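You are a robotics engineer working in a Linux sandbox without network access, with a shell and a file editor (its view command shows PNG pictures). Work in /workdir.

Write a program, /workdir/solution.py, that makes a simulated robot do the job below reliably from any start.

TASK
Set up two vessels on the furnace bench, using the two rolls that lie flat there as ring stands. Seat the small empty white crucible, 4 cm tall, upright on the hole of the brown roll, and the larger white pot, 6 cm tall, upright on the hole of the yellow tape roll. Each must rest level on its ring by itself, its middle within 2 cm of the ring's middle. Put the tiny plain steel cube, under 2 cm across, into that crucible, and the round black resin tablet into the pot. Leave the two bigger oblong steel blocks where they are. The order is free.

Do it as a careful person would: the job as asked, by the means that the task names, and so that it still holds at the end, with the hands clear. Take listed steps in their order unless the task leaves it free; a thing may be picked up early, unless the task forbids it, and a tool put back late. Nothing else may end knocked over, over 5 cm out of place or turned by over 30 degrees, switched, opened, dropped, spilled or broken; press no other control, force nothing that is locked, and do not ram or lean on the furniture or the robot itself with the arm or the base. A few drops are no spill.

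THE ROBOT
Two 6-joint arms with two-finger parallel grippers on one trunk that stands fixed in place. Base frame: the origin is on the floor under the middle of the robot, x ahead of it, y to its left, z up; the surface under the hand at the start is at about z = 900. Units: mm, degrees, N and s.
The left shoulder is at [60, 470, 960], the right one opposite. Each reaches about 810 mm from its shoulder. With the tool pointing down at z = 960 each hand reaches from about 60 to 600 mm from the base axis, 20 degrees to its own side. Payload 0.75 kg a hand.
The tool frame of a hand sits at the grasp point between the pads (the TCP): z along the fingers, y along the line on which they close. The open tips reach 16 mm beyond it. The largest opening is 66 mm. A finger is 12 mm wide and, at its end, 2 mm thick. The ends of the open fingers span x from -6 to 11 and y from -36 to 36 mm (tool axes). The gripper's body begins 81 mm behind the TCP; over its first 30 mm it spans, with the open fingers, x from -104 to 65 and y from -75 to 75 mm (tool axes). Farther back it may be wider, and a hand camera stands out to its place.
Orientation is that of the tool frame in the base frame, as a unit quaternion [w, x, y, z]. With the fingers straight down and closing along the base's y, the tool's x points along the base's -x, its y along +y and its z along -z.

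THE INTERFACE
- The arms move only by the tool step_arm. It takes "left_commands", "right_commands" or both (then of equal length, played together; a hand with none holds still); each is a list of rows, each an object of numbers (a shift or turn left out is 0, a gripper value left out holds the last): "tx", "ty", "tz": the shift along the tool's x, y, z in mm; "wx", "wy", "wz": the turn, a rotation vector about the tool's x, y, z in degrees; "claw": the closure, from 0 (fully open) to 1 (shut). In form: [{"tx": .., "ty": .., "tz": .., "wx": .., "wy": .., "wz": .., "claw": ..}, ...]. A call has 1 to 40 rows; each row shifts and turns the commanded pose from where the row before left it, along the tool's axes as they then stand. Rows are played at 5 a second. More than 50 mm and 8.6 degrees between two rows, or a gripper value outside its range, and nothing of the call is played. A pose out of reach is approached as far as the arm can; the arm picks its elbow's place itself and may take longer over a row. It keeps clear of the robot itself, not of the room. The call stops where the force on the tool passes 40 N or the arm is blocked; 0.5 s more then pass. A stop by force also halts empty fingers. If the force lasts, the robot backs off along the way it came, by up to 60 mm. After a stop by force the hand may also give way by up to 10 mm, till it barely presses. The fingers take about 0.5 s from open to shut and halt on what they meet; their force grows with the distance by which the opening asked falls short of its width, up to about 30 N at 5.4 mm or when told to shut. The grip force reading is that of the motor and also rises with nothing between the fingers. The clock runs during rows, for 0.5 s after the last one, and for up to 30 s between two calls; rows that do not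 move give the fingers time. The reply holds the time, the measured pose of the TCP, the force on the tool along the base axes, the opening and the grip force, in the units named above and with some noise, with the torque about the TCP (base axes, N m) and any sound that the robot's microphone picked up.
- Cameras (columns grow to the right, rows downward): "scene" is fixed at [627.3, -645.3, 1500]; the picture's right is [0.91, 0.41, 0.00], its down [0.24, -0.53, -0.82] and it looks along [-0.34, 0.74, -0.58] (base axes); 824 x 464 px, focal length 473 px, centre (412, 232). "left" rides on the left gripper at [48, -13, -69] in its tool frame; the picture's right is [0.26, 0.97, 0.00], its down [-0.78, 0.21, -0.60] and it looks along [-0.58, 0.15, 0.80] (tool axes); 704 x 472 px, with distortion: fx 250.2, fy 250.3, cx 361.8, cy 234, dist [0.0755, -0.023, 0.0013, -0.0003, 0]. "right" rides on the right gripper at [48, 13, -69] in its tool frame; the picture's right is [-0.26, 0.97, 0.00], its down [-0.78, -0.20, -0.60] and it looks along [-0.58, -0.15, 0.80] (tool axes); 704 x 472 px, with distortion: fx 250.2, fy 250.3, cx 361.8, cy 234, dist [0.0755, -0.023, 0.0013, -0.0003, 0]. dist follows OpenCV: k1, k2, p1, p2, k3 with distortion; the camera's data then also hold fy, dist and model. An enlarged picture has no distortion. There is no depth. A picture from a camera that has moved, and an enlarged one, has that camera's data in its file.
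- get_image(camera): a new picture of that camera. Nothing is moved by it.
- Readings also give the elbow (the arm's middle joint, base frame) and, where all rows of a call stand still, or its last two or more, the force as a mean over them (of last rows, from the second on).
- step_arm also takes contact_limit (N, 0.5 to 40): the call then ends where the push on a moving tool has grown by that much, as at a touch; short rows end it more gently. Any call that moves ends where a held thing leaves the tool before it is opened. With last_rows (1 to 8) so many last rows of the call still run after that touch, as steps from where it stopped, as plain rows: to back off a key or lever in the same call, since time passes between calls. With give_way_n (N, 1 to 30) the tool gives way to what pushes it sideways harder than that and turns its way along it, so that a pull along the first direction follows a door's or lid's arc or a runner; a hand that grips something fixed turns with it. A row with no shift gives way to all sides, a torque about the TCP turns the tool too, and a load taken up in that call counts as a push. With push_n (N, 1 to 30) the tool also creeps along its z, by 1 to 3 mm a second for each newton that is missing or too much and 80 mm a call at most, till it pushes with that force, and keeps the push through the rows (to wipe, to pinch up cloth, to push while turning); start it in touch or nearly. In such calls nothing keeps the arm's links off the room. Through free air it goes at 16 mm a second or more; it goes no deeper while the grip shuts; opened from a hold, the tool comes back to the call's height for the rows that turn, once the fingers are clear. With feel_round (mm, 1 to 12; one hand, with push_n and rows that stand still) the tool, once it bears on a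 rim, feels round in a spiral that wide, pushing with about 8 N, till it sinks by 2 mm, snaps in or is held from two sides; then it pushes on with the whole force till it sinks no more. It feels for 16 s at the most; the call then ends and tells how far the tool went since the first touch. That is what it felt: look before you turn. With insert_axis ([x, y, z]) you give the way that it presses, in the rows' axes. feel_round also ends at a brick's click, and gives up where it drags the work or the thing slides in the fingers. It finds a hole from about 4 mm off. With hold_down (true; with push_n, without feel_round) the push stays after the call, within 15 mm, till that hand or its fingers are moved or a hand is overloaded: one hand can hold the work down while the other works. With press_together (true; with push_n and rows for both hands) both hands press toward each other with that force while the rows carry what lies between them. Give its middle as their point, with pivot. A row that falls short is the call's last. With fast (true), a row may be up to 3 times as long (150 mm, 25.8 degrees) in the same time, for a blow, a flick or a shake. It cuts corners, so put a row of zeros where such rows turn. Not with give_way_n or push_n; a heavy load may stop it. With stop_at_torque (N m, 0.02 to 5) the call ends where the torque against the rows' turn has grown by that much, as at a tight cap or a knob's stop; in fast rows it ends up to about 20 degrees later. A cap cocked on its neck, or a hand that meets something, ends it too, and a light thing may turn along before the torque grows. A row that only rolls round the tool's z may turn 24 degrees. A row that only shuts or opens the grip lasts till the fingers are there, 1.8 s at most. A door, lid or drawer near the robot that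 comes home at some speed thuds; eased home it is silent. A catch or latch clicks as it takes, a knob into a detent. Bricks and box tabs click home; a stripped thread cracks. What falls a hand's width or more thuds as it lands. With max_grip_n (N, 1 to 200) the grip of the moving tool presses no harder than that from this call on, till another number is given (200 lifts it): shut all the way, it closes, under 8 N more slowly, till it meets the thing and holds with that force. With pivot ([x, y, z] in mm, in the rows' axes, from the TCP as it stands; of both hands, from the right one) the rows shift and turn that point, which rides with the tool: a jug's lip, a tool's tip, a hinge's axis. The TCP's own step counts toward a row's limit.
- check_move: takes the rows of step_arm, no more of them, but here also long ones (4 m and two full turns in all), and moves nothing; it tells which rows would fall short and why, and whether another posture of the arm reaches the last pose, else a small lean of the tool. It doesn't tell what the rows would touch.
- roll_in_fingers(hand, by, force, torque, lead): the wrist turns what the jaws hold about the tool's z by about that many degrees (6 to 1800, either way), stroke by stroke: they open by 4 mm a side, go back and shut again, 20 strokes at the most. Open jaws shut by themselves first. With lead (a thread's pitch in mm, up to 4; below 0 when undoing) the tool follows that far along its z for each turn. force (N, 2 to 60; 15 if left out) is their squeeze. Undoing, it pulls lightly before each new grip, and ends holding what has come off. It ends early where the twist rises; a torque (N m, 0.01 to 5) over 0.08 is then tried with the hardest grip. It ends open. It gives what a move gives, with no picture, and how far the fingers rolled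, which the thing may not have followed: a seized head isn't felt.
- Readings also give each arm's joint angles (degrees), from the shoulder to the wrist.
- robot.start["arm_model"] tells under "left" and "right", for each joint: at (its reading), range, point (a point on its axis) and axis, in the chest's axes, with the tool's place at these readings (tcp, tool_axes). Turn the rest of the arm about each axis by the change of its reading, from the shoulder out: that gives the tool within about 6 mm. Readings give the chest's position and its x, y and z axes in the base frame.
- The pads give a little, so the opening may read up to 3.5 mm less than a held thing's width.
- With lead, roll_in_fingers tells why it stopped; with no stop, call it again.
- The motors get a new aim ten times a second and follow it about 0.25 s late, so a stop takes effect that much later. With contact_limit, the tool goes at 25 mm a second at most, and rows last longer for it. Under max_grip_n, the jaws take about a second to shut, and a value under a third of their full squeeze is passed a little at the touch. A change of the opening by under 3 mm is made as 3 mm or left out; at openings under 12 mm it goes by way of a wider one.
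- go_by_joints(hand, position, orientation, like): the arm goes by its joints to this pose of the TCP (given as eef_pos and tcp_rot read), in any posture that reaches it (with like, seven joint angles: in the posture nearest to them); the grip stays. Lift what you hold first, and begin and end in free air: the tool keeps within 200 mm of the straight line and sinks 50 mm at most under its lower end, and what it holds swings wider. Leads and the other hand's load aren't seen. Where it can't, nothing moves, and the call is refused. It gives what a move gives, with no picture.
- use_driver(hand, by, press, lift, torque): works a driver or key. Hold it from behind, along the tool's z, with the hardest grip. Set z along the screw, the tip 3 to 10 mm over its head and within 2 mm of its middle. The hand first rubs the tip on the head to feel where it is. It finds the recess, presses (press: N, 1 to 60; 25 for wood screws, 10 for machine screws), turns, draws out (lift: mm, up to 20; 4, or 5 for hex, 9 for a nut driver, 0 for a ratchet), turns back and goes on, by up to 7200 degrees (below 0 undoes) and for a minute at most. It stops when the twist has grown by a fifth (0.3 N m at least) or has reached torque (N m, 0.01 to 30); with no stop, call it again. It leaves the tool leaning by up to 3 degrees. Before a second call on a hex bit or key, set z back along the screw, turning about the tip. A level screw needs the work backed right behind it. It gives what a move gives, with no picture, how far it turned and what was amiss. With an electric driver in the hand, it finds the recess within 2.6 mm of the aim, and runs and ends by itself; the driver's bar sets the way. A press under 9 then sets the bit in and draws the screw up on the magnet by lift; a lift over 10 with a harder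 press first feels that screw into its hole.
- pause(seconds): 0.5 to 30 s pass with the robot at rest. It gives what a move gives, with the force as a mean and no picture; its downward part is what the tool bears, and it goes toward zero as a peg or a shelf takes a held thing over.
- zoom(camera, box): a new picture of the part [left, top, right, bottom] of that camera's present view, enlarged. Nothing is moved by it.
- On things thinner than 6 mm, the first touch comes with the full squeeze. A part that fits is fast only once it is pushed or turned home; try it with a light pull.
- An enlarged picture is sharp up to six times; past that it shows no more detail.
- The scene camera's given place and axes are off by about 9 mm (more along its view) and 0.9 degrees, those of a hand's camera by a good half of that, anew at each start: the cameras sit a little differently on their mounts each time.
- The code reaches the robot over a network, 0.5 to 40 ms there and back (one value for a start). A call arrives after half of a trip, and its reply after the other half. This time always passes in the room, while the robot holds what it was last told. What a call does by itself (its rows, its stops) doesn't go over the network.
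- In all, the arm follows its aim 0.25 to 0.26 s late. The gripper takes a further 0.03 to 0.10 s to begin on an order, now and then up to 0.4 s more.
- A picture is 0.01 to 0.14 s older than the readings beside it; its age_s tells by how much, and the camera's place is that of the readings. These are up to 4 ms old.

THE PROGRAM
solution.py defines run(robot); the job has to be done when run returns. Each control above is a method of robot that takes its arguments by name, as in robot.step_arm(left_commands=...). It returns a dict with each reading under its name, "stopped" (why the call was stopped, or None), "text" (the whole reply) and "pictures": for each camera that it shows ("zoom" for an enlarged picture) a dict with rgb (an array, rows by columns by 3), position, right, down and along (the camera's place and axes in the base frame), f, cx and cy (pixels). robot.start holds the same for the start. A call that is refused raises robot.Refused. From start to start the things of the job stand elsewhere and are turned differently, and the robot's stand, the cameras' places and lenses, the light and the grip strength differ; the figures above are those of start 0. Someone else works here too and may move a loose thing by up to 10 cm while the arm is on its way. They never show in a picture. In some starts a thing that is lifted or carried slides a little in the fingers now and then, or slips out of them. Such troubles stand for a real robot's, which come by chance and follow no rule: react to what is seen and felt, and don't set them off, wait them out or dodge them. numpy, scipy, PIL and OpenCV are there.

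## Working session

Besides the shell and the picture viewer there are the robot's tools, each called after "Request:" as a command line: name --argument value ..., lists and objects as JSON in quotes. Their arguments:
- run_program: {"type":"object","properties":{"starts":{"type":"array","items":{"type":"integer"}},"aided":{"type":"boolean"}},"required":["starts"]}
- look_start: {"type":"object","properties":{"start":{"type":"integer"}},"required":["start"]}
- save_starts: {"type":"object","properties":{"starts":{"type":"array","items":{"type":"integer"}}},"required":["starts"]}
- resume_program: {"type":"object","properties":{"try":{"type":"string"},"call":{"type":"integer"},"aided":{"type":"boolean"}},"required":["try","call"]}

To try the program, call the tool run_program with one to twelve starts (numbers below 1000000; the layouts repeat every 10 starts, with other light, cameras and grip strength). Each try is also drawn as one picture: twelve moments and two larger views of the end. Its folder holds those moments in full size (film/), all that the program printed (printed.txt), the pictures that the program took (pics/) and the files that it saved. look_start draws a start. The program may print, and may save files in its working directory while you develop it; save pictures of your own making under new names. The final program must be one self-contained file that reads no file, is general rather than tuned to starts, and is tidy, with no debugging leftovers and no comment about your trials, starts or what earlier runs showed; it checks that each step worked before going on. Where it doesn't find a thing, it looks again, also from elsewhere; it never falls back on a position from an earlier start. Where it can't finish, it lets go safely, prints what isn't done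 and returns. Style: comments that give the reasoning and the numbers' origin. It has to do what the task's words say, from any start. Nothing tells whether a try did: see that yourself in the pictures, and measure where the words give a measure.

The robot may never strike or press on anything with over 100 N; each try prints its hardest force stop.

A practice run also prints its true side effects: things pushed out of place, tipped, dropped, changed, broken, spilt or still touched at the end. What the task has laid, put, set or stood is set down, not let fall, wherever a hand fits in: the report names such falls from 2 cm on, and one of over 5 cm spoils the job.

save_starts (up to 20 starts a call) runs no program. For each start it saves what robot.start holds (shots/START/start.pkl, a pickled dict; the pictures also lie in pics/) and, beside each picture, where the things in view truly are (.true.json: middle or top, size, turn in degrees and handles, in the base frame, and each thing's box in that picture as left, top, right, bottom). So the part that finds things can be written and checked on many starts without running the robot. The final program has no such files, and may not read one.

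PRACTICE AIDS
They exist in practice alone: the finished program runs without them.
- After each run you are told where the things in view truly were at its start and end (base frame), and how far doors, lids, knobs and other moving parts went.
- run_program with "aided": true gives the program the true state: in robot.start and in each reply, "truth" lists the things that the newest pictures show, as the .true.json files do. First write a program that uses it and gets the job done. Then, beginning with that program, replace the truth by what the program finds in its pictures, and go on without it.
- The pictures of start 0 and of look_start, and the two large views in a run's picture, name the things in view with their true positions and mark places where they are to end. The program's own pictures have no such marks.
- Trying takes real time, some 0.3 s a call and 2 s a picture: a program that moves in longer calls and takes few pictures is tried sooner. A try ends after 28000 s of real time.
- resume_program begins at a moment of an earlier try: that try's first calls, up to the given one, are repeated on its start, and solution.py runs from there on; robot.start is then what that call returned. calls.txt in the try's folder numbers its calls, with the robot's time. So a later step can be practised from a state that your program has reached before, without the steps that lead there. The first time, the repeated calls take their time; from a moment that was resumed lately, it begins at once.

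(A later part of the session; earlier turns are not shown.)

```bash
cd /workdir; cat src/5_job.py; cat dev/hook.py; cat dev/build.sh
```

```text
# ---------------------------------------------------------------------------------------------
# Ways to take a thing and places to leave it.
# ---------------------------------------------------------------------------------------------

# For each thing: how far below its top the fingertips go, and the best tilt of the tool.
# The vessels are held above their centres of mass. The pot's rim is only 2 mm narrower than the
# open hand, so it is taken aslant and lower down. The contents are held near their tops, so that
# they reach down into the vessels, which the fingers can enter by about 10 mm only.
GRIPS = {"cube": ((6, 8), 0), "tablet": ((6,), 0), "crucible": ((10,), 20), "pot": ((28, 34), 40)}
PINCH_DEPTH = 10  # where the open hand has no room, a vessel is pinched by its wall, this far down
AZIMUTHS, TILTS = np.arange(0, 360, 15), np.arange(-60, 71, 5)
GRIP_FORCE = 15   # N; some fifteen times the weight of a filled vessel
STANDOFF = 45     # the hand stops and looks this far from a thing

# The crucible is as wide as the brown roll's hole 15 mm above its foot. The pot's foot is wider
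# than the tape's hole. The floors of both vessels are 6 mm thick.
SINKS = {"crucible": 15, "pot": 0}
FLOOR = 6

Transfer = collections.namedtuple("Transfer", "cost thing goal arm grip skew width opening")
IMPOSSIBLE = Transfer(np.inf, *[None] * 7)


def backed(poses, distance):
    return poses @ shift(-distance * UP)


def raised(poses, height):
    return shift(height * UP) @ poses


def above(poses, height):
    """Raised, and a little drawn back: at full stretch the arm needs no more reach up there."""
    return shift(height * (UP - 0.28 * poses[..., :3, 2] * [1, 1, 0])) @ poses


def grips(thing):
    """Kinds of grip: a tool pose in the thing's frame, the turns about the thing's axis by which
    it may be varied, the width between the fingers, and a cost."""
    depths, best_tilt = GRIPS[thing.name]
    shape = thing.shape
    for tilt in TILTS:
        tool = heading(0, tilt) @ shift(-TIP)
        for rank, depth in enumerate(depths):
            # Slanting fingers reach a little past the widest place, so that their pads lie on it.
            T = shift([4 * np.sin(np.radians(tilt)), 0, thing.height - depth]) @ tool
            cost = 0.2 * abs(tilt - best_tilt) + 4 * rank
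            if isinstance(shape, Box):
                for quarter in range(4):
                    width = 2 * shape.half[1 - quarter % 2]
                    yield about("z", 90 * quarter) @ T, SKEWS, width, cost
            else:
                width = 2 * np.interp(thing.height - depth, shape.heights, shape.radii)
                yield T, AZIMUTHS, width, cost
        if shape.wall and abs(tilt) <= 40:
            # A slanting finger crosses the wall on a chord; its middle is put on the radius.
            ahead = 0.6 * PINCH_DEPTH * np.tan(np.radians(tilt))
            for side in (-1, 1):
                at = [ahead, side * (shape.radii[-1] - shape.wall), thing.height - PINCH_DEPTH]
                yield shift(at) @ tool, AZIMUTHS, shape.wall + 1, 40 + 0.3 * abs(tilt)


# A box that is not met squarely turns between the closing fingers.
SKEWS = np.array([0, -12, 12, -24, 24])


class Stand:
    """A goal: the thing stands upright on a free spot, or at a height over a partner's foot."""

    over = staticmethod(above)

    def __init__(self, world, partner=None, height=0, spot=None):
        self.world, self.partner, self.height, self.spot = world, partner, height, spot

    def __str__(self):
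        return f"the {self.partner.name}" if self.partner else "a free spot"

    def point(self):
        return place(self.world.pose(self.partner)) + self.height * UP if self.partner else self.spot

    def opening(self, width):
        return min(width + 16, MAX_OPENING)

    def ends(self, thing, helds, width):
        """For each way to hold the thing: tool poses for letting go, and their own costs."""
        T = inv(helds)[:, None]
        return shift(self.point()) @ about("z", AZIMUTHS - azimuth_of(T)) @ T, 0


class Fill(Stand):
    """A goal: the thing is let go as deep in a vessel as the fingers can reach."""

    over = staticmethod(raised)

    def __init__(self, world, vessel):
        super().__init__(world, vessel)

    def opening(self, width):
        return width + 2.5

    def ends(self, thing, helds, width):
        # The part of the fingers that is 8 mm behind their tips is kept on the vessel's axis.
        tilts, heights = np.arange(-20, 41, 10), self.partner.height + np.arange(-14, 12, 0.5)
        poses = shift(np.outer(heights, UP)) @ (heading(0, tilts) @ shift(8 * UP - TIP))[:, None]
        skin = np.concatenate(apply(np.array(finger_frames(self.opening(width))), TIP_SKIN))
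        fits = self.partner.shape.distance(apply(poses, skin)).min(-1) > 2.5
        poses = about("z", AZIMUTHS)[:, None] @ poses[np.arange(len(tilts)), fits.argmax(1)]
        poses = poses.reshape(1, -1, 4, 4)
        things = poses @ helds[:, None]
        fall = apply(things, thing.shape.middle[None])[..., 0, 2] - thing.height / 2 - FLOOR
        return shift(self.point()) @ poses, 8 * fall + 0.3 * lean(things)


def end_costs(world, arm, thing, helds, width, goal):
    """For each way to hold a thing, the costs of the tool poses for letting it go at a goal."""
    poses, own = goal.ends(thing, helds, width)
    flat = poses.reshape(-1, 4, 4)
    planner = Planner(world, arm, goal.opening(width), thing, partner=goal.partner)
    cost = planner.cost(flat, backed(flat, 20), backed(flat, STANDOFF))
    cost += Planner(world, arm, width, thing).cost(goal.over(flat, 35)) / 4
    return own + cost.reshape(poses.shape[:2])


def plan(world, thing, goal):
    """The cheapest way for one hand to take a thing to a goal."""
    kinds, best = list(grips(thing)), IMPOSSIBLE
    for arm, width in itertools.product(world.arms.values(), {kind[2] for kind in kinds}):
        tools, skews, _, own = map(np.array, zip(*(kind for kind in kinds if kind[2] == width)))
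        poses = (world.pose(thing) @ about("z", skews) @ tools[:, None]).reshape(-1, 4, 4)
        own = own[:, None] + np.abs(skews) * isinstance(thing.shape, Box)
        lift = Planner(world, arm, width, thing).cost(above(poses, 25)) / 4
        stages = [backed(poses, distance) for distance in (0, 8, 16, 28, STANDOFF)]
        # The fingers come 12 mm clear of the thing on each side; where it is tight, 6 mm.
        for opening in {min(width + spare, MAX_OPENING) for spare in (24, 12)}:
            costs = lift + Planner(world, arm, opening, partner=thing).cost(*stages)
            costs = own + costs.reshape(own.shape)
            usable = np.flatnonzero(costs.min(1) < best.cost)
            if len(usable):
                totals = costs[usable].min(1) + end_costs(
                    world, arm, thing, inv(tools[usable]), width, goal).min(1)
                k = usable[totals.argmin()]
                if totals.min() < best.cost:
                    best = Transfer(totals.min(), thing, goal, arm, tools[k],
                                    skews[k, costs[k].argmin()], width, opening)
    return best


def plan_from(world, moved, point, thing, goal):
    """The same, supposing that something stood upright at another point."""
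    base = moved.base
    moved.base = nudge(shift(point), -world.state[moved.slot])
    transfer = plan(world, thing, goal)
    moved.base = base
    return transfer


def free_spots(world, thing):
    """Goals on the open bench, well back from its edge, beginning where both arms reach best."""
    spots = world.open_spots(thing.shape.radius + 20, 15, without=thing)
    spots = spots[apply(inv(world.pose(world.furniture)), spots)[:, 0] > 55]
    reach = np.max([norm(spots - arm.shoulder) for arm in world.arms.values()], 0)
    chosen = []
    for spot in spots[np.argsort(reach)]:
        if len(chosen) < 8 and all(norm(spot - other) > 55 for other in chosen):
            chosen.append(spot)
    return [Stand(world, spot=spot) for spot in chosen]


def seat(world, vessel, roll):
    return Stand(world, roll, roll.height - SINKS[vessel.name])


def next_transfer(world, thing, goal, vessel, detours):
    """The first move toward a goal: the direct one, or one that brings the vessel to a better
    place first. Of the detours, the given ones compete with the direct move; a free spot is
    taken only if nothing else will do."""
    best = plan(world, thing, goal)
    for detour in detours + free_spots(world, vessel):
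        if best.arm and not detour.partner:
            break
        then = plan_from(world, vessel, detour.point(), thing, goal).cost + 25
        if then < best.cost:
            first = plan(world, vessel, detour)
            best = first._replace(cost=then) if first.arm else best
    return best


# ---------------------------------------------------------------------------------------------
# The job.
# ---------------------------------------------------------------------------------------------

PAIRS = (("cube", "crucible", "brown roll"), ("tablet", "pot", "yellow roll"))
CENTRED, LEVEL = 8.0, 3.0  # mm and degrees; a vessel that sits worse is seated again
SLID = np.array([5, 0.5, 5, 2, 12, 2])  # how a thing may have moved between the pads


class Job(Driver):

    # Finding things.

    def survey(self):
        """Find the furniture, then the things, beginning with the pictures that are there."""
        views = [View(camera, self.robot.start["pictures"][camera])
                 for camera in ("scene", "left", "right")]
        for _ in range(3):
            if self.world.find_furniture(views[0]):
                break
            views[0] = self.picture("scene")
        else:
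            raise Mishap("the bench is not to be seen")
        self.study(views[0])
        front = place(self.world.pose(self.world.furniture))[0]
        for y in (-330, 0, 330):
            self.study(self.picture("scene", np.array([front + 150, y, BENCH_Z]), 170))
        for view in views[1:]:
            self.study(view)

    def vantage(self, point, avoid):
        """An arm and a pose from which its camera sees a point, other than from earlier places."""
        azimuth, tilt, distance = grid(AZIMUTHS, [-15, 0, 15, 30, 45], [100, 160]).T
        poses = shift(point) @ heading(azimuth, tilt) @ shift(np.outer(-distance, UP))
        best = (np.inf, None, None)
        for arm in self.arms.values():
            cost = Planner(self.world, arm, arm.opening).cost(poses) + 0.3 * tilt
            for eye in avoid:
                cost += np.maximum(120 - norm(place(poses @ arm.mount) - eye), 0) / 2
            k = cost.argmin()
            best = min(best, (cost[k], arm, poses[k]), key=lambda option: option[0])
        return best[1:]

    def hunt(self, thing):
        """Look for a missing thing where it was last seen, then all over the bench."""
        front = place(self.world.pose(self.world.furniture))[0]
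        points = [np.array([front + x, y, BENCH_Z]) for x in (190, 80)
                  for y in (-330, -110, 110, 330, -520, 520)]
        if thing.missing and thing.last_seen is not None:
            hint = thing.last_seen * [1, 1, 0] + BENCH_Z * UP
            self.study(self.picture("scene", hint, 130))
            points = [hint, hint] + sorted(points, key=lambda point: norm(point - hint))
        if thing.vessel and not thing.vessel.missing:
            points.insert(0, place(self.world.pose(thing.vessel)) + 20 * UP)
        eyes = []
        for point in points:
            arm, T = self.vantage(point, eyes) if thing.missing else (None, None)
            if arm:
                eyes.append(place(T @ arm.mount))
                try:
                    self.take_over(arm)
                    self.travel(arm, T)
                except Mishap as mishap:
                    print(mishap)
                self.study(self.picture(arm.name))
        return not thing.missing

    def watch(self, arm, thing=None):
        """Look with the hand's camera: its load must be there, and so must the given thing."""
        self.check_load(arm)
        view, here = self.picture(arm.name), place(self.world.tool(arm))
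        shown = self.study(view, here)
        if arm.load and arm.load.doubted:
            self.world.loosen(arm.load.slot, SLID)
            self.world.absorb(view)
        if thing and thing not in shown:
            self.study(self.picture("scene", here, 150))
            if thing.missing:
                raise Mishap(f"the {thing.name} is not where it was")
        return view

    # Losing things.

    def lose(self, thing, place_hint):
        """Forget where a thing is. It may have fallen over, or into its vessel."""
        thing.base, thing.holder, thing.inside, thing.last_seen = None, None, False, place_hint
        if len(thing.rests) == 1:
            thing.rests += turned(on_its_side(thing.shape), 15, 360)
        for content, vessel, _ in self.pairs:
            if thing is content:
                content.vessel = vessel
            elif thing is vessel and content.inside:
                self.lose(content, place_hint)

    def check_load(self, arm):
        thing = arm.load
        if thing and arm.opening < 0.6 * arm.gripped:
            self.lose(thing, place(self.world.pose(thing)))
            arm.load = None
            raise Mishap(f"the {thing.name} has slipped out of the fingers")

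    def back_off(self, arm):
        """After a mishap, take the hand away from what it is close to, by the roomiest way."""
        planner, T = self.planner(arm), self.world.tool(arm)
        if planner.room(T[None])[0] < TRAVEL_ROOM:
            ways = [line(T, end, 5) for end in (backed(T, STANDOFF), raised(T, 30))]
            self.follow(arm, max(ways, key=lambda way: planner.room(way).mean()))

    # Handling things.

    def park(self, arm):
        T = shift([220, arm.shoulder[1], BENCH_Z + 220]) @ heading(0, 0)
        if self.miss(arm, T) > 30:
            self.travel(arm, T)

    def take_over(self, arm):
        """Get the other arm out of the way."""
        for other in self.arms.values():
            if other is not arm:
                self.park(other)

    def close_in(self, arm, aim, within, thing):
        """Go to a pose that depends on what is seen, until a picture shows the tool there."""
        for _ in range(3):
            before = aim()
            self.go(arm, before, GENTLE, within)
            self.watch(arm, thing)
            if norm(place(aim()) - place(before)) > 10:
                raise Mishap("a thing has moved")
            if self.miss(arm, aim()) < 1.2 * within:
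                break

    def pick(self, transfer):
        """Take a thing and lift it."""
        arm, thing, world = transfer.arm, transfer.thing, self.world

        def aim(distance=0):
            return backed(world.pose(thing) @ about("z", transfer.skew) @ transfer.grip, distance)

        self.take_over(arm)
        self.open_to(arm, transfer.opening)
        planned, solids = aim(STANDOFF), thing.solids
        self.travel(arm, planned)
        view = self.watch(arm, thing)
        if len(thing.variants) > 1:  # only from near by can a cube's three sides be told apart
            world.find(view, thing, place(world.pose(thing)), 10)
        if thing.solids is not solids or norm(difference(aim(STANDOFF), planned)) > 12:
            raise Mishap(f"from near by, the {thing.name} lies otherwise than was thought")
        self.close_in(arm, lambda: aim(25), 2.0, thing)
        if self.planner(arm, thing).room(np.array([aim(12), aim()])).min() < -2:
            raise Mishap(f"something is in the way to the {thing.name}")
        self.close_in(arm, aim, 1.5, thing)
        # The fingers centre the thing and turn it square; along their pads it stays where it is.
        held = inv(transfer.grip) @ about("z", 0)
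        held[[0, 2], 3] += place(inv(world.tool(arm)) @ aim())[[0, 2]]
        self.open_to(arm, 0, max_grip_n=GRIP_FORCE)
        if not max(transfer.width - 5, 0.7) < arm.opening < transfer.width + 4:  # the pads give
            closed = arm.opening
            self.open_to(arm, transfer.opening)
            raise Mishap(f"the fingers closed to {closed:.0f} mm, not on the {thing.name}")
        world.put(thing, held, IN_HAND, arm)
        arm.load, arm.gripped = thing, arm.opening
        self.go(arm, above(world.tool(arm), 25), GENTLE)
        self.watch(arm)

    def deliver(self, arm, width, goal):
        """Bring an arm's load to a goal, let it go there and draw back."""
        thing, world = arm.load, self.world

        def aim(height=0):
            return goal.over(goal.ends(thing, self.held(arm)[None], width)[0][0, k], height)

        costs = end_costs(world, arm, thing, self.held(arm)[None], width, goal)[0]
        if not np.isfinite(costs.min()):
            raise Mishap(f"this hand cannot bring the {thing.name} to {goal}")
        k = costs.argmin()
        # The way ends with the load 18 mm above the partner's top.
        lowest = apply(aim() @ self.held(arm), thing.shape.rings)[..., 2].min()
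        top = place(world.pose(goal.partner))[2] + goal.partner.height if goal.partner else lowest
        rise = 18 + max(top - lowest, 0)
        planned = aim(rise)
        self.travel(arm, planned)
        self.watch(arm, goal.partner)
        if norm(difference(aim(rise), planned)) > 12:
            raise Mishap("a thing has moved")
        self.close_in(arm, lambda: aim(rise - 10), 1.5, goal.partner)
        self.close_in(arm, lambda: aim(6), 1.2, goal.partner)
        if isinstance(goal, Fill):
            self.go(arm, aim(), GENTLE / 2)
            self.check_load(arm)
            self.let_go(arm, arm.opening + 3.5)
            self.lose(thing, goal.point())
            # Shut fingers come out without dragging the vessel along; they also prove it empty.
            self.open_to(arm, 0.5 * width)
        else:
            # The joints are soft: 2 mm beyond the touch press with about 3 N.
            self.go(arm, aim(-2), GENTLE / 2, touching=True)
            self.watch(arm)
            T = shift(goal.point()) @ about("z", azimuth_of(world.pose(thing)))
            self.let_go(arm, goal.opening(width))
            world.put(thing, T, [3, 3, 2, 3, 3, 0])
        self.go(arm, backed(world.tool(arm), STANDOFF), GENTLE)
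        if goal.partner:
            world.loosen(goal.partner.slot, [1.5, 1.5, 0, 0, 0, 0])  # it may have been pushed
        self.watch(arm)

    def let_go(self, arm, opening):
        self.open_to(arm, opening)
        arm.load = None

    def carry_out(self, transfer):
        """Make a transfer. What cannot be brought to its goal is set down on a free spot."""
        arm, thing, goal = transfer.arm, transfer.thing, transfer.goal
        print(f"{arm.name} hand: the {thing.name} to {goal}")
        try:
            self.pick(transfer)
        except Mishap as mishap:
            self.recover(arm, mishap)
        for goal in 3 * [goal] + free_spots(self.world, thing):
            if arm.load and not (goal.partner and goal.partner.missing):
                try:
                    self.deliver(arm, transfer.width, goal)
                except Mishap as mishap:
                    self.recover(arm, mishap)

    def recover(self, arm, mishap):
        print(mishap)
        for step in (self.watch, self.back_off):
            try:
                step(arm)
            except Mishap as further:
                print(further)

    # The whole.

    def seated(self, vessel, roll):
        if vessel.missing or roll.missing:
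            return False
        T = self.world.pose(vessel)
        offset = place(T) - seat(self.world, vessel, roll).point()
        return norm(offset[:2]) < CENTRED and abs(offset[2]) < 6 and lean(T) < LEVEL

    def next_move(self, content, vessel, roll):
        """The next transfer for one vessel; none if it is done or if nothing can be done for it.

        It is best filled on the bench, where a touch does no harm, and seated last.
        """
        if not (self.hunt(vessel) and self.hunt(roll)):
            return IMPOSSIBLE
        goals = [] if self.seated(vessel, roll) else [seat(self.world, vessel, roll)]
        if lean(self.world.pose(vessel)) < 10 and self.hunt(content) and not content.inside:
            return next_transfer(self.world, content, Fill(self.world, vessel), vessel, goals)
        return next_transfer(self.world, vessel, goals[0], vessel, []) if goals else IMPOSSIBLE

    def inspect(self):
        """With the hands clear, look at both vessels again. Returns what is not done."""
        for arm in self.arms.values():
            try:
                self.park(arm)
            except Mishap as mishap:
                print(mishap)
        for _, vessel, _ in self.pairs:
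            if vessel.base is not None:
                self.study(self.picture("scene", place(self.world.pose(vessel)), 90))
        return self.undone()

    def undone(self):
        return ([f"the {content.name} was not seen in the {vessel.name}"
                 for content, vessel, _ in self.pairs if not content.inside]
                + [f"the {vessel.name} does not sit level on the {roll.name}"
                   for _, vessel, roll in self.pairs if not self.seated(vessel, roll)])

    @property
    def pairs(self):
        return [[self.things[name] for name in names] for names in PAIRS]

    def work(self):
        self.survey()
        for _ in range(3):
            for pair in self.pairs:
                for _ in range(8):
                    transfer = self.next_move(*pair)
                    if not transfer.arm:
                        break
                    self.carry_out(transfer)
            if not self.inspect():
                break


def run(robot):
    job = Job(robot)
    try:
        job.work()
    except Mishap as mishap:
        print(mishap)
    undone = job.undone()
    print("Not done: " + "; ".join(undone) if undone else "Both vessels are seated and filled.")


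# ================= development hook =================
import pickle as _pickle, time as _time, traceback as _tb, sys as _sys
_sys.path.insert(0,'/workdir/dev')
import util as _U
_run=run
class _Spy:
    def __init__(s,robot): s._r=robot; s.start=robot.start; s.Refused=robot.Refused; s.log=[('start',{},robot.start)]; s.truth={}; s.note(robot.start)
    def note(s,r):
        for t in r.get('truth',[]) or []: s.truth[t['name']]=t
    def __getattr__(s,name):
        f=getattr(s._r,name)
        def g(**kw):
            r=f(**kw); s.note(r); c=dict(r)
            if c.get('pictures'): c['pictures']={k:dict(p,rgb=cv2.imencode('.png',p['rgb'],[cv2.IMWRITE_PNG_COMPRESSION,1])[1]) for k,p in c['pictures'].items()}
            s.log.append((name,kw,c)); return r
        return g
def run(robot):
    spy=_Spy(robot); F=open('trace.txt','w'); me=_sys.modules.get(__name__) or type('M',(),globals())
    M=type('M',(),{k:staticmethod(v) if callable(v) else v for k,v in globals().items() if k in('apply','place')})
    tr=lambda *a:print(' '.join(' '.join(map(str,(len(spy.log)-1,)+a)).replace('[ ','[').replace(' ]',']').split(' ')).replace('   ',' ').replace('  ',' '),file=F,flush=True)
    study,follow,open_to,update=Driver.study,Driver.follow,Driver.open_to,World.update; last={}
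    def upd(s,view,bodies):
        o=update(s,view,bodies); last['o']=o; return o
    def st(s,view,near=None):
        if view is None: return []
        w=s.world; arm=w.arms.get(view.camera); T0=w.tool(arm) if arm else None
        r=study(s,view,near); out=[]
        for o in last['o']:
            if o.body is not w.furniture: out.append('%s %.2f/%d%s'%(o.body.name[:6],o.support,len(o),'?' if o.body.doubted else ''))
        tr('LOOK',view.camera,int(view.focal[0]),'; '.join(out),'| new',[b.name for b in r if b not in [o.body for o in last['o'] if o.support>CONFIRMED]],'| dtool',difference(w.tool(arm),T0).round(1) if arm else '')
        for t in spy.log[-1][2].get('truth',[]) or []:
            for n in _U.NAMES.get(t['name'],[]):
                b=w.things[n]
                if n in('cube','tablet','pot','crucible') and (b.holder or b.inside or (b.base is not None and b in r and arm and norm(place(w.pose(b))-place(w.tool(arm)))<90)):
                    tr('    true',n,t['centre'],'tilt',t['tilt'],'z',t['foot_top_z'],*(('est',apply(w.pose(b),(b.height/2*UP)[None])[0].round(1),'lean %.1f'%lean(w.pose(b))) if b.base is not None else ()))
        for n in('crucible','pot'):
            if w.things[n] in r and not w.things[n].holder:
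                e=w.edges_in(view,w.things[n])
                if e: tr('    EDGES',n,'%.3f faint %.3f'%(e,view.faint),'in' if w.things[{'pot':'tablet','crucible':'cube'}[n]].vessel else 'empty')
        if arm and arm.load: tr('    held',difference(inv(w.tool(arm))@w.pose(arm.load),arm.load.base).round(1))
        if view.rgb is not None: _U.overlay(M,w,view,view.rgb,1).save('o%03d_%s.jpg'%(len(spy.log)-1,view.camera),quality=88)
        return r
    def fo(s,arm,poses,*a,**k):
        try: follow(s,arm,poses,*a,**k)
        finally:
            r=spy.log[-1][2]; T=poses[-1]
            tr('MOVE',arm.name,len(poses),'to',place(T).round(1),'az %.0f t %.0f'%(azimuth_of(T),180-lean(T)),'miss',difference(s.world.tool(arm),T).round(1),'q',arm.joints[2:].round(0),'F %.0f'%norm(np.array(r[arm.name+'_wrist_force'])),r['stopped'] or '')
    def op(s,arm,opening,**k):
        try: open_to(s,arm,opening,**k)
        finally: tr('CLAW',arm.name,round(float(opening),1),'->',arm.opening,spy.log[-1][2][arm.name+'_gripper_force'])
    vi=View.__init__
    def v_(s,c,p): vi(s,c,p); s.rgb=p['rgb']
    View.__init__=v_; Driver.study,Driver.follow,Driver.open_to,World.update=st,fo,op,upd
    np.set_printoptions(suppress=True,linewidth=250); t0=_time.time(); c0=_time.process_time()
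    import builtins; pr=builtins.print
    globals()['print']=lambda *a,**k:(pr(*a,**k),None if 'file' in k else tr('##',*a))
    try: _run(spy)
    except Exception: pr(_tb.format_exc()[-900:]); tr(_tb.format_exc())
    finally:
        View.__init__=vi; Driver.study,Driver.follow,Driver.open_to,World.update=study,follow,open_to,update
        _pickle.dump(spy.log,open('log.pkl','wb')); pr('calls',len(spy.log),'real %.0f cpu %.0f'%(_time.time()-t0,_time.process_time()-c0))
#!/bin/bash
# usage: build.sh [lib|dev|final]
cd /workdir
cat src/[1-9]_*.py > dev/prog.py
case "$1" in
 dev) cat dev/prog.py dev/hook.py > solution.py;;
 final) cp dev/prog.py solution.py;;
esac
```

```bash
cd /workdir; ls runs; ls runs/010_start8 | head -30; grep -n "EDGES\|##" runs/010_start7/trace.txt | cut -c1-200; echo; grep -n "EDGES\|##" runs/010_start8/trace.txt | cut -c1-160 | head -150
```

```text
002_start1
003_start3
003_start4
004_start4
005_start6
005_start7
006_start6
006_start7
007_start7
008_start7
009_start7
010_start7
010_start8
calls.txt
film
film.png
log.pkl
o000_scene.jpg
o001_scene.jpg
o002_left.jpg
o002_right.jpg
o002_scene.jpg
o006_right.jpg
o007_right.jpg
o010_right.jpg
o011_right.jpg
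o014_right.jpg
o019_right.jpg
o023_right.jpg
o026_right.jpg
o028_right.jpg
o032_right.jpg
o035_right.jpg
o040_right.jpg
o043_right.jpg
o047_right.jpg
o050_right.jpg
o053_right.jpg
o055_right.jpg
o057_right.jpg
o059_right.jpg
o064_right.jpg
o068_right.jpg
2:0  EDGES crucible 0.130 faint 0.016 empty
4:1  EDGES crucible 0.038 faint 0.013 empty
6:2  EDGES crucible 0.037 faint 0.015 empty
10:3  EDGES crucible 0.063 faint 0.017 empty
11:3 ## right hand: the cube to the crucible
17:7 ## from near by, the cube lies otherwise than was thought
20:8 ## right hand: the cube to the crucible
41:21  EDGES crucible 0.048 faint 0.012 empty
47:23  EDGES crucible 0.047 faint 0.012 empty
62:32  EDGES crucible 0.158 faint 0.012 in
63:32 ## right hand: the crucible to the brown roll
111:56 ## left hand: the tablet to the pot
149:78  EDGES pot 0.083 faint 0.020 empty
171:89  EDGES pot 0.116 faint 0.018 in
172:89 ## left hand: the pot to the yellow roll
231:113  EDGES crucible 0.123 faint 0.012 in
235:114 ## Both vessels are seated and filled.

2:0  EDGES crucible 0.078 faint 0.011 empty
7:2 ## right hand: the cube to the crucible
13:6 ## from near by, the cube lies otherwise than was thought
16:7 ## right hand: the cube to the crucible
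21:10 ## from near by, the cube lies otherwise than was thought
24:11 ## right hand: the cube to the crucible
49:28  EDGES crucible 0.060 faint 0.015 empty
70:40  EDGES crucible 0.118 faint 0.015 in
71:40 ## right hand: the crucible to the brown roll
134:73 ## right hand: the crucible to the brown roll
199:108 ## right hand: the crucible to the brown roll
271:149  EDGES pot 0.117 faint 0.012 empty
272:149 ## left hand: the pot to a free spot
277:152  EDGES pot 0.055 faint 0.013 empty
283:155  EDGES pot 0.068 faint 0.014 empty
288:157  EDGES pot 0.064 faint 0.014 empty
350:189  EDGES pot 0.074 faint 0.011 empty
351:189 ## right hand: the tablet to the pot
378:204  EDGES pot 0.045 faint 0.019 empty
384:206  EDGES pot 0.052 faint 0.019 empty
455:254 ## left hand: the pot to the yellow roll
580:331 ## left hand: the pot to a free spot
642:361 ## left hand: the tablet to the pot
649:365 ## the tablet is not where it was
704:402 ## left hand: the pot to the yellow roll
830:478 ## right hand: the crucible to the brown roll
887:508 ## right hand: the crucible to the brown roll
952:543 ## right hand: the crucible to the brown roll
1017:578 ## left hand: the pot to a free spot
1070:604 ## left hand: the tablet to the pot
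1077:608 ## the tablet is not where it was
1099:622 ## left hand: the tablet to the pot
1102:624 ## the left arm stopped: stopped in row 9 (left hand): the arm was blocked (hand on something outside); the commanded pose is now the measured one
1157:661 ## left hand: the pot to the yellow roll
1179:673 ## this hand cannot bring the pot to the yellow roll
1184:674 ## this hand cannot bring the pot to the yellow roll
1189:675 ## this hand cannot bring the pot to the yellow roll
1286:732 ## left hand: the pot to the yellow roll
1411:807 ## right hand: the crucible to the brown roll
1530:879 ## Not done: the tablet was not seen in the pot
```

```bash
cd /workdir; sed -n 71,200p runs/010_start8/trace.txt | cut -c1-190
```

```text
40 ## right hand: the crucible to the brown roll
41 CLAW right 66.0 -> 66.0 0.1
42 MOVE right 14 to [509.5 -283.4 963.2] az 105 t 60 miss [-2.8 -0.8 -5. 0.2 0.6 -0.2] q [ 80. 58. 87. -115.] F 19 
43 LOOK right 250 yellow 0.44/57?; brown 0.69/45; pot 0.76/17; crucib 0.43/197; tablet 0.54/24; block 0.31/13; second 0.68/19; stud 0.33/9 | new ['crucible'] | dtool [-0.4 -2.3 0.3 -0.3 -0.3
43  true crucible [502.0, -239.0, 920.0] tilt 0 z [900.0, 940.0] est [496.3 -235.6 920.2] lean 0.0
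43  true cube [503.0, -239.0, 912.0] tilt 6 z [904.0, 920.0]
44 MOVE right 5 to [504.2 -265.1 953.3] az 105 t 60 miss [-1.3 0.8 -2.4 -0.1 0.4 0.2] q [ 81. 58. 85. -115.] F 5 
45 MOVE right 1 to [504.2 -265.1 953.3] az 105 t 60 miss [2. 0.8 1.3 0.2 -0.3 -0.2] q [ 80. 59. 85. -115.] F 7 
46 MOVE right 1 to [504.2 -265.1 953.3] az 105 t 60 miss [1.6 0.6 0.6 0.1 -0.3 -0.1] q [ 80. 59. 85. -115.] F 20 
47 LOOK right 250 yellow 0.40/57?; brown 0.68/47; pot 0.76/17; crucib 0.47/230; tablet 0.67/15; second 0.73/11; stud 0.00/9 | new [] | dtool [-0.1 -0.5 0.1 0. -0.1 -0.]
47  true crucible [502.0, -239.0, 920.0] tilt 0 z [900.0, 940.0] est [496.6 -236.7 920.4] lean 0.0
47  true cube [503.0, -239.0, 912.0] tilt 6 z [904.0, 920.0]
48 MOVE right 5 to [498.9 -245.3 941.] az 105 t 60 miss [0.4 -3. 0.9 0.2 -0.1 -0.1] q [ 82. 60. 82. -116.] F 7 
49 MOVE right 1 to [498.9 -245.3 941.] az 105 t 60 miss [-0.7 0.3 0.1 -0.2 0.4 0.] q [ 82. 59. 82. -115.] F 18 
50 LOOK right 250 brown 0.68/28; crucib 0.72/160; second 0.83/12 | new [] | dtool [-0.2 0.4 -0.5 0.1 0.1 -0.]
50  true crucible [502.0, -239.0, 920.0] tilt 0 z [900.0, 940.0] est [496.7 -237.2 920.4] lean 0.0
50  true cube [503.0, -239.0, 912.0] tilt 6 z [904.0, 920.0]
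51 CLAW right 0.0 -> 42.9 12.5
52 MOVE right 6 to [500. -250.1 965.6] az 105 t 60 miss [-0.4 1.6 -2.7 -0.2 0.2 0.1] q [ 80. 59. 84. -112.] F 10 
53 LOOK right 250 brown 0.90/39; crucib 0.84/167; second 0.64/11 | new [] | dtool [-0. -1. 0.4 -0.1 -0. -0.1]
53  true crucible [504.0, -243.0, 942.0] tilt 1 z [922.0, 963.0] est [498.8 -244. 942.6] lean 4.9
53  true cube [504.0, -243.0, 934.0] tilt 7 z [926.0, 942.0]
53  held [1.6 0.5 -2.5 -0.6 3.4 2.6]
54 MOVE right 27 to [608.6 35.3 996.9] az 30 t 63 miss [0.5 0.9 -0.7 0.3 0.1 0.4] q [39. -34. 28. 37.] F 30 
55 LOOK right 250 brown 0.98/221; crucib 0.74/167 | new [] | dtool [-2.3 1.7 4.5 0.6 -0.3 0.3]
55  true crucible [620.0, 38.0, 982.0] tilt 4 z [959.0, 1004.0] est [614. 40.5 980.] lean 1.6
55  true cube [622.0, 38.0, 973.0] tilt 4 z [966.0, 981.0]
55  held [1.8 0.3 -2. -0.5 2.5 2.6]
56 MOVE right 3 to [611.1 37.3 987.5] az 30 t 63 miss [-0.1 -1.4 0. 0. 0.1 -0.2] q [36. -33. 31. 36.] F 34 
57 LOOK right 250 brown 0.92/276; crucib 0.76/167 | new [] | dtool [-0.1 -0.1 0.3 0.1 -0.1 0.]
57  true crucible [624.0, 35.0, 968.0] tilt 3 z [946.0, 990.0] est [618.1 37.8 966.8] lean 0.6
57  true cube [625.0, 35.0, 960.0] tilt 4 z [952.0, 968.0]
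57  held [1.8 -0. -1.6 -0.4 2. 2.]
58 MOVE right 1 to [611.2 37.3 987.7] az 30 t 62 miss [0.3 -0.2 1.3 -0.2 -0.1 -0.1] q [34. -31. 32. 34.] F 34 
59 LOOK right 250 brown 0.92/278; crucib 0.77/166 | new [] | dtool [-0. 0.1 0. 0.1 -0. 0.]
59  true crucible [624.0, 37.0, 969.0] tilt 2 z [948.0, 991.0] est [618. 39.2 968.] lean 0.5
59  true cube [625.0, 36.0, 961.0] tilt 4 z [953.0, 969.0]
59  held [1.8 -0.2 -1.6 -0.3 1.9 1.7]
60 MOVE right 4 to [615. 39.3 970.7] az 30 t 62 miss [1.7 2.4 1.3 -0.1 -0.2 -0.1] q [30. -30. 32. 34.] F 19 
61 MOVE right 1 to [615. 39.3 970.7] az 30 t 62 miss [1.8 1.9 -1. 0.5 -0.3 0.2] q [33. -31. 30. 35.] F 32 
62 MOVE right 1 to [615. 39.3 970.7] az 30 t 62 miss [-1.1 -1. -0.9 -0.5 0.3 -0.3] q [34. -32. 31. 36.] F 8 
63 MOVE right 1 to [615. 39.3 970.7] az 30 t 62 miss [-0.7 2.1 2.8 0.6 -0.4 -0.1] q [33. -32. 30. 36.] F 1 
64 LOOK right 250 brown 0.85/310; crucib 0.79/118 | new [] | dtool [0.7 0.5 -0.2 0.1 -0. 0.]
64  true crucible [627.0, 41.0, 954.0] tilt 2 z [933.0, 975.0] est [621.9 44.1 953.] lean 1.9
64  true cube [628.0, 41.0, 946.0] tilt 5 z [938.0, 954.0]
64  held [1.2 -0.3 -1.6 0. 0.6 1.1]
65 MOVE right 1 to [615.7 39.1 970.3] az 30 t 61 miss [-0.9 -0.6 3.5 0.2 0. 0.1] q [32. -28. 32. 33.] F 33 
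66 MOVE right 1 to [615.7 39.1 970.3] az 30 t 61 miss [0.6 0.1 3.8 0.2 -0.1 -0.1] q [31. -28. 33. 33.] F 34 
67 MOVE right 1 to [615.7 39.1 970.3] az 30 t 61 miss [0.2 0.1 0.4 -0.1 -0.1 0.1] q [32. -28. 33. 33.] F 22 
68 LOOK right 250 brown 0.88/284; crucib 0.78/113 | new [] | dtool [0. -0.1 0.1 -0. 0.1 -0.]
68  true crucible [627.0, 39.0, 951.0] tilt 1 z [930.0, 972.0] est [622. 41.1 950.1] lean 0.1
68  true cube [628.0, 38.0, 943.0] tilt 6 z [935.0, 951.0]
68  held [1.1 -0.3 -1.5 0.1 0.5 1.2]
69 MOVE right 4 to [617.4 40.1 962.3] az 30 t 60 miss [0.5 1.2 4. 0.2 -0.4 0.1] q [30. -28. 33. 33.] F 34 
70 LOOK right 250 brown 0.88/320; crucib 0.83/100 | new [] | dtool [0.2 0.1 0.1 0. -0. 0.]
70  true crucible [629.0, 41.0, 947.0] tilt 1 z [926.0, 967.0] est [623.8 43.4 945.7] lean 0.3
70  true cube [630.0, 41.0, 939.0] tilt 6 z [931.0, 946.0]
70  held [1.1 -0.3 -1.6 0.2 0.5 1.2]
71 CLAW right 59.2 -> 58.7 0.0
72 MOVE right 9 to [584.1 22.1 988.6] az 30 t 61 miss [0.1 -0.4 2.8 0.2 -0.2 0.1] q [53. -38. 25. 45.] F 30 
73 LOOK right 250 brown 0.78/249; crucib 0.56/171 | new [] | dtool [0.8 -1.5 0.1 -0.1 -0.1 -0.1]
73  true crucible [629.0, 40.0, 945.0] tilt 6 z [921.0, 968.0] est [621.9 40.9 944.7] lean 6.5
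73  true cube [630.0, 40.0, 937.0] tilt 10 z [928.0, 945.0]
73 ## right hand: the crucible to the brown roll
74 CLAW right 66.0 -> 65.8 0.1
75 MOVE right 10 to [594.6 -6.2 977.3] az 60 t 72 miss [1.1 -3.6 2.8 -0. -0.2 -0.2] q [66. 88. 23. -94.] F 5 
76 LOOK right 250 pot 0.26/158?; yellow 0.74/23; brown 0.83/229; crucib 0.57/148; second 0.70/10 | new [] | dtool [-2. 1.9 1.3 0.6 0.2 0.7]
76  true crucible [629.0, 40.0, 945.0] tilt 6 z [921.0, 968.0] est [622.6 41.2 944.6] lean 7.6
76  true cube [630.0, 40.0, 937.0] tilt 10 z [928.0, 945.0]
77 MOVE right 5 to [604.8 10. 970.2] az 60 t 72 miss [-1.5 -0. -3.3 -0.4 0.7 -0.1] q [59. 83. 22. -88.] F 15 
78 MOVE right 1 to [604.8 10. 970.2] az 60 t 72 miss [-1.5 0.5 -1.9 -0.6 0.2 -0.] q [59. 83. 21. -88.] F 19 
79 MOVE right 1 to [604.8 10. 970.2] az 60 t 72 miss [-0.2 0.5 -0.2 -0. 0.1 0.] q [59. 84. 22. -89.] F 19 
80 LOOK right 250 brown 0.87/268; pot 0.85/60; crucib 0.55/172 | new [] | dtool [0.2 -0.1 -0.2 0. 0.1 -0.1]
80  true crucible [629.0, 40.0, 945.0] tilt 6 z [921.0, 968.0] est [622.6 41.1 944.5] lean 7.6
80  true cube [630.0, 40.0, 937.0] tilt 10 z [928.0, 945.0]
81 MOVE right 5 to [616.8 30.5 962.6] az 60 t 72 miss [-0.3 0.8 -0.8 -0.1 -0.3 0.] q [48. 74. 22. -78.] F 23 
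82 LOOK right 250 brown 0.67/299; pot 0.86/21; crucib 0.97/93 | new [] | dtool [-0.4 0.1 -0.1 -0.3 -0.1 0.1]
82  true crucible [629.0, 40.0, 945.0] tilt 6 z [921.0, 968.0] est [622.6 41.3 944.5] lean 7.6
82  true cube [630.0, 40.0, 937.0] tilt 10 z [928.0, 945.0]
83 CLAW right 0.0 -> 44.2 16.4
84 MOVE right 6 to [612.4 26.7 987.5] az 60 t 73 miss [0.8 0.1 -4.8 -0.1 0.3 -0.] q [49. 71. 23. -75.] F 21 
85 LOOK right 250 pot 0.04/101?; brown 0.83/288; crucib 0.70/154 | new [] | dtool [1.5 0.4 -0. 0. -0.1 -0.1]
85  true crucible [626.0, 35.0, 966.0] tilt 6 z [942.0, 989.0] est [620. 36.2 965.1] lean 6.8
85  true cube [626.0, 36.0, 958.0] tilt 10 z [949.0, 966.0]
85  held [1. 0.5 -1.3 -0.2 0.6 0.2]
86 MOVE right 9 to [607.6 32.2 995.6] az 30 t 66 miss [-0.4 1.1 6.9 0.6 -0.4 0.6] q [45. -39. 23. 44.] F 3 
87 LOOK right 250 brown 1.00/205; crucib 0.87/149 | new [] | dtool [0.3 1.2 -0. 0.1 -0.2 0.1]
87  true crucible [621.0, 37.0, 984.0] tilt 1 z [964.0, 1005.0] est [614.5 38.8 983.6] lean 0.9
87  true cube [621.0, 37.0, 976.0] tilt 7 z [968.0, 984.0]
87  held [1.1 0.5 -1.6 -0.5 0.6 0.4]
88 MOVE right 4 to [610. 33.7 985.6] az 30 t 66 miss [-1.8 -0.1 -1.4 -0.4 0.4 0.1] q [45. -40. 24. 45.] F 10 
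89 MOVE right 1 to [610. 33.7 985.6] az 30 t 66 miss [-0.9 0. -1.8 -0.3 0.3 -0.3] q [44. -40. 24. 46.] F 25 
90 MOVE right 1 to [610. 33.7 985.6] az 30 t 66 miss [0.5 -2.1 -2.9 -0.1 -0.1 -0.1] q [45. -41. 23. 47.] F 34 
91 MOVE right 1 to [610. 33.7 985.6] az 30 t 66 miss [-2.6 0.6 -3.7 -0.3 0.1 0.2] q [45. -41. 23. 46.] F 3 
92 LOOK right 250 brown 0.89/253; crucib 0.77/151 | new [] | dtool [0.7 -0.1 0.3 0. 0.1 -0.]
92  true crucible [621.0, 37.0, 964.0] tilt 1 z [943.0, 985.0] est [615.3 38.2 963.1] lean 0.8
92  true cube [621.0, 36.0, 956.0] tilt 7 z [947.0, 964.0]
92  held [1.3 0.5 -1.6 -0.8 1. 0.4]
93 MOVE right 1 to [609.7 33.7 985.7] az 30 t 66 miss [-1.2 0.2 -2.8 -0.3 0.6 0.2] q [45. -41. 23. 46.] F 22 
94 MOVE right 1 to [609.7 33.7 985.7] az 30 t 66 miss [0.8 1.6 9.1 0.8 -0.5 -0.1] q [44. -42. 23. 47.] F 20 
95 MOVE right 2 to [609.7 33.7 985.7] az 30 t 66 miss [1.5 0.3 -0.4 0.2 -0.2 0.1] q [45. -42. 22. 47.] F 4 
96 MOVE right 1 to [609.7 33.7 985.7] az 30 t 66 miss [-0.5 -0.1 -5.1 -0.4 0.4 -0.2] q [45. -42. 23. 47.] F 31 
97 LOOK right 250 brown 0.91/255; crucib 0.79/152 | new [] | dtool [0.1 0.4 -0.4 0. 0. 0.]
97  true crucible [622.0, 37.0, 962.0] tilt 1 z [941.0, 983.0] est [617. 37.8 961.1] lean 1.8
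97  true cube [622.0, 36.0, 954.0] tilt 6 z [946.0, 962.0]
97  held [1.5 0.5 -1.4 -0.8 2.1 0.9]
98 MOVE right 2 to [608.8 33.7 985.7] az 30 t 67 miss [0.5 0.3 0.2 0. 0.2 0.] q [46. -46. 22. 50.] F 32 
99 LOOK right 250 brown 0.92/255; crucib 0.80/158 | new [] | dtool [0.1 -0.2 0.2 0. -0. 0.]
99  true crucible [623.0, 37.0, 968.0] tilt 1 z [947.0, 988.0] est [617.6 37.9 967.] lean 0.3
99  true cube [623.0, 36.0, 960.0] tilt 6 z [952.0, 968.0]
99  held [1.4 0.4 -1.4 -0.9 2.2 0.9]
100 MOVE right 4 to [612.4 35.8 968.7] az 30 t 67 miss [-0.6 1.7 1.6 0.3 -0.1 0.4] q [46. -49. 20. 53.] F 18 
101 MOVE right 1 to [612.4 35.8 968.7] az 30 t 67 miss [0. -1.2 -0.5 -0.5 0.1 -0.4] q [46. -49. 21. 53.] F 11 
102 MOVE right 1 to [612.4 35.8 968.7] az 30 t 67 miss [-0.2 -0. -0.1 -0.3 -0. 0.] q [46. -49. 21. 53.] F 4 
103 LOOK right 250 brown 0.84/275; crucib 0.83/103 | new [] | dtool [0.6 0.2 -0. 0. 0. -0.]
103  true crucible [626.0, 39.0, 951.0] tilt 1 z [930.0, 971.0] est [621.7 40.2 950.] lean 0.1
103  true cube [626.0, 38.0, 942.0] tilt 6 z [935.0, 950.0]
103  held [0.9 0.4 -0.7 -1.1 2. 1.2]
104 MOVE right 4 to [613.4 36.7 960.5] az 30 t 67 miss [0.1 0.2 3.9 0.4 -0.1 -0.1] q [45. -50. 20. 55.] F 17 
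105 LOOK right 250 brown 0.77/274; crucib 0.86/96 | new [] | dtool [0.1 0.2 -0.1 0. 0. -0.]
105  true crucible [627.0, 40.0, 946.0] tilt 1 z [926.0, 967.0] est [622.8 41.2 945.7] lean 0.6
105  true cube [627.0, 39.0, 938.0] tilt 6 z [930.0, 946.0]
105  held [0.8 0.4 -0.5 -1. 1.9 1.4]
106 CLAW right 59.2 -> 59.2 0.1
107 MOVE right 10 to [577.2 17. 981.6] az 30 t 67 miss [-0.3 -0.4 4.3 0.5 -0.2 0.2] q [64. -68. 17. 74.] F 24 
108 LOOK right 250 brown 0.94/217; crucib 0.52/155 | new [] | dtool [-0. -0.2 0.2 -0. -0. -0.]
108  true crucible [627.0, 40.0, 945.0] tilt 3 z [923.0, 966.0] est [622.1 40.2 944.4] lean 3.1
108  true cube [627.0, 39.0, 936.0] tilt 9 z [928.0, 945.0]
108 ## right hand: the crucible to the brown roll
109 CLAW right 66.0 -> 66.0 0.0
```

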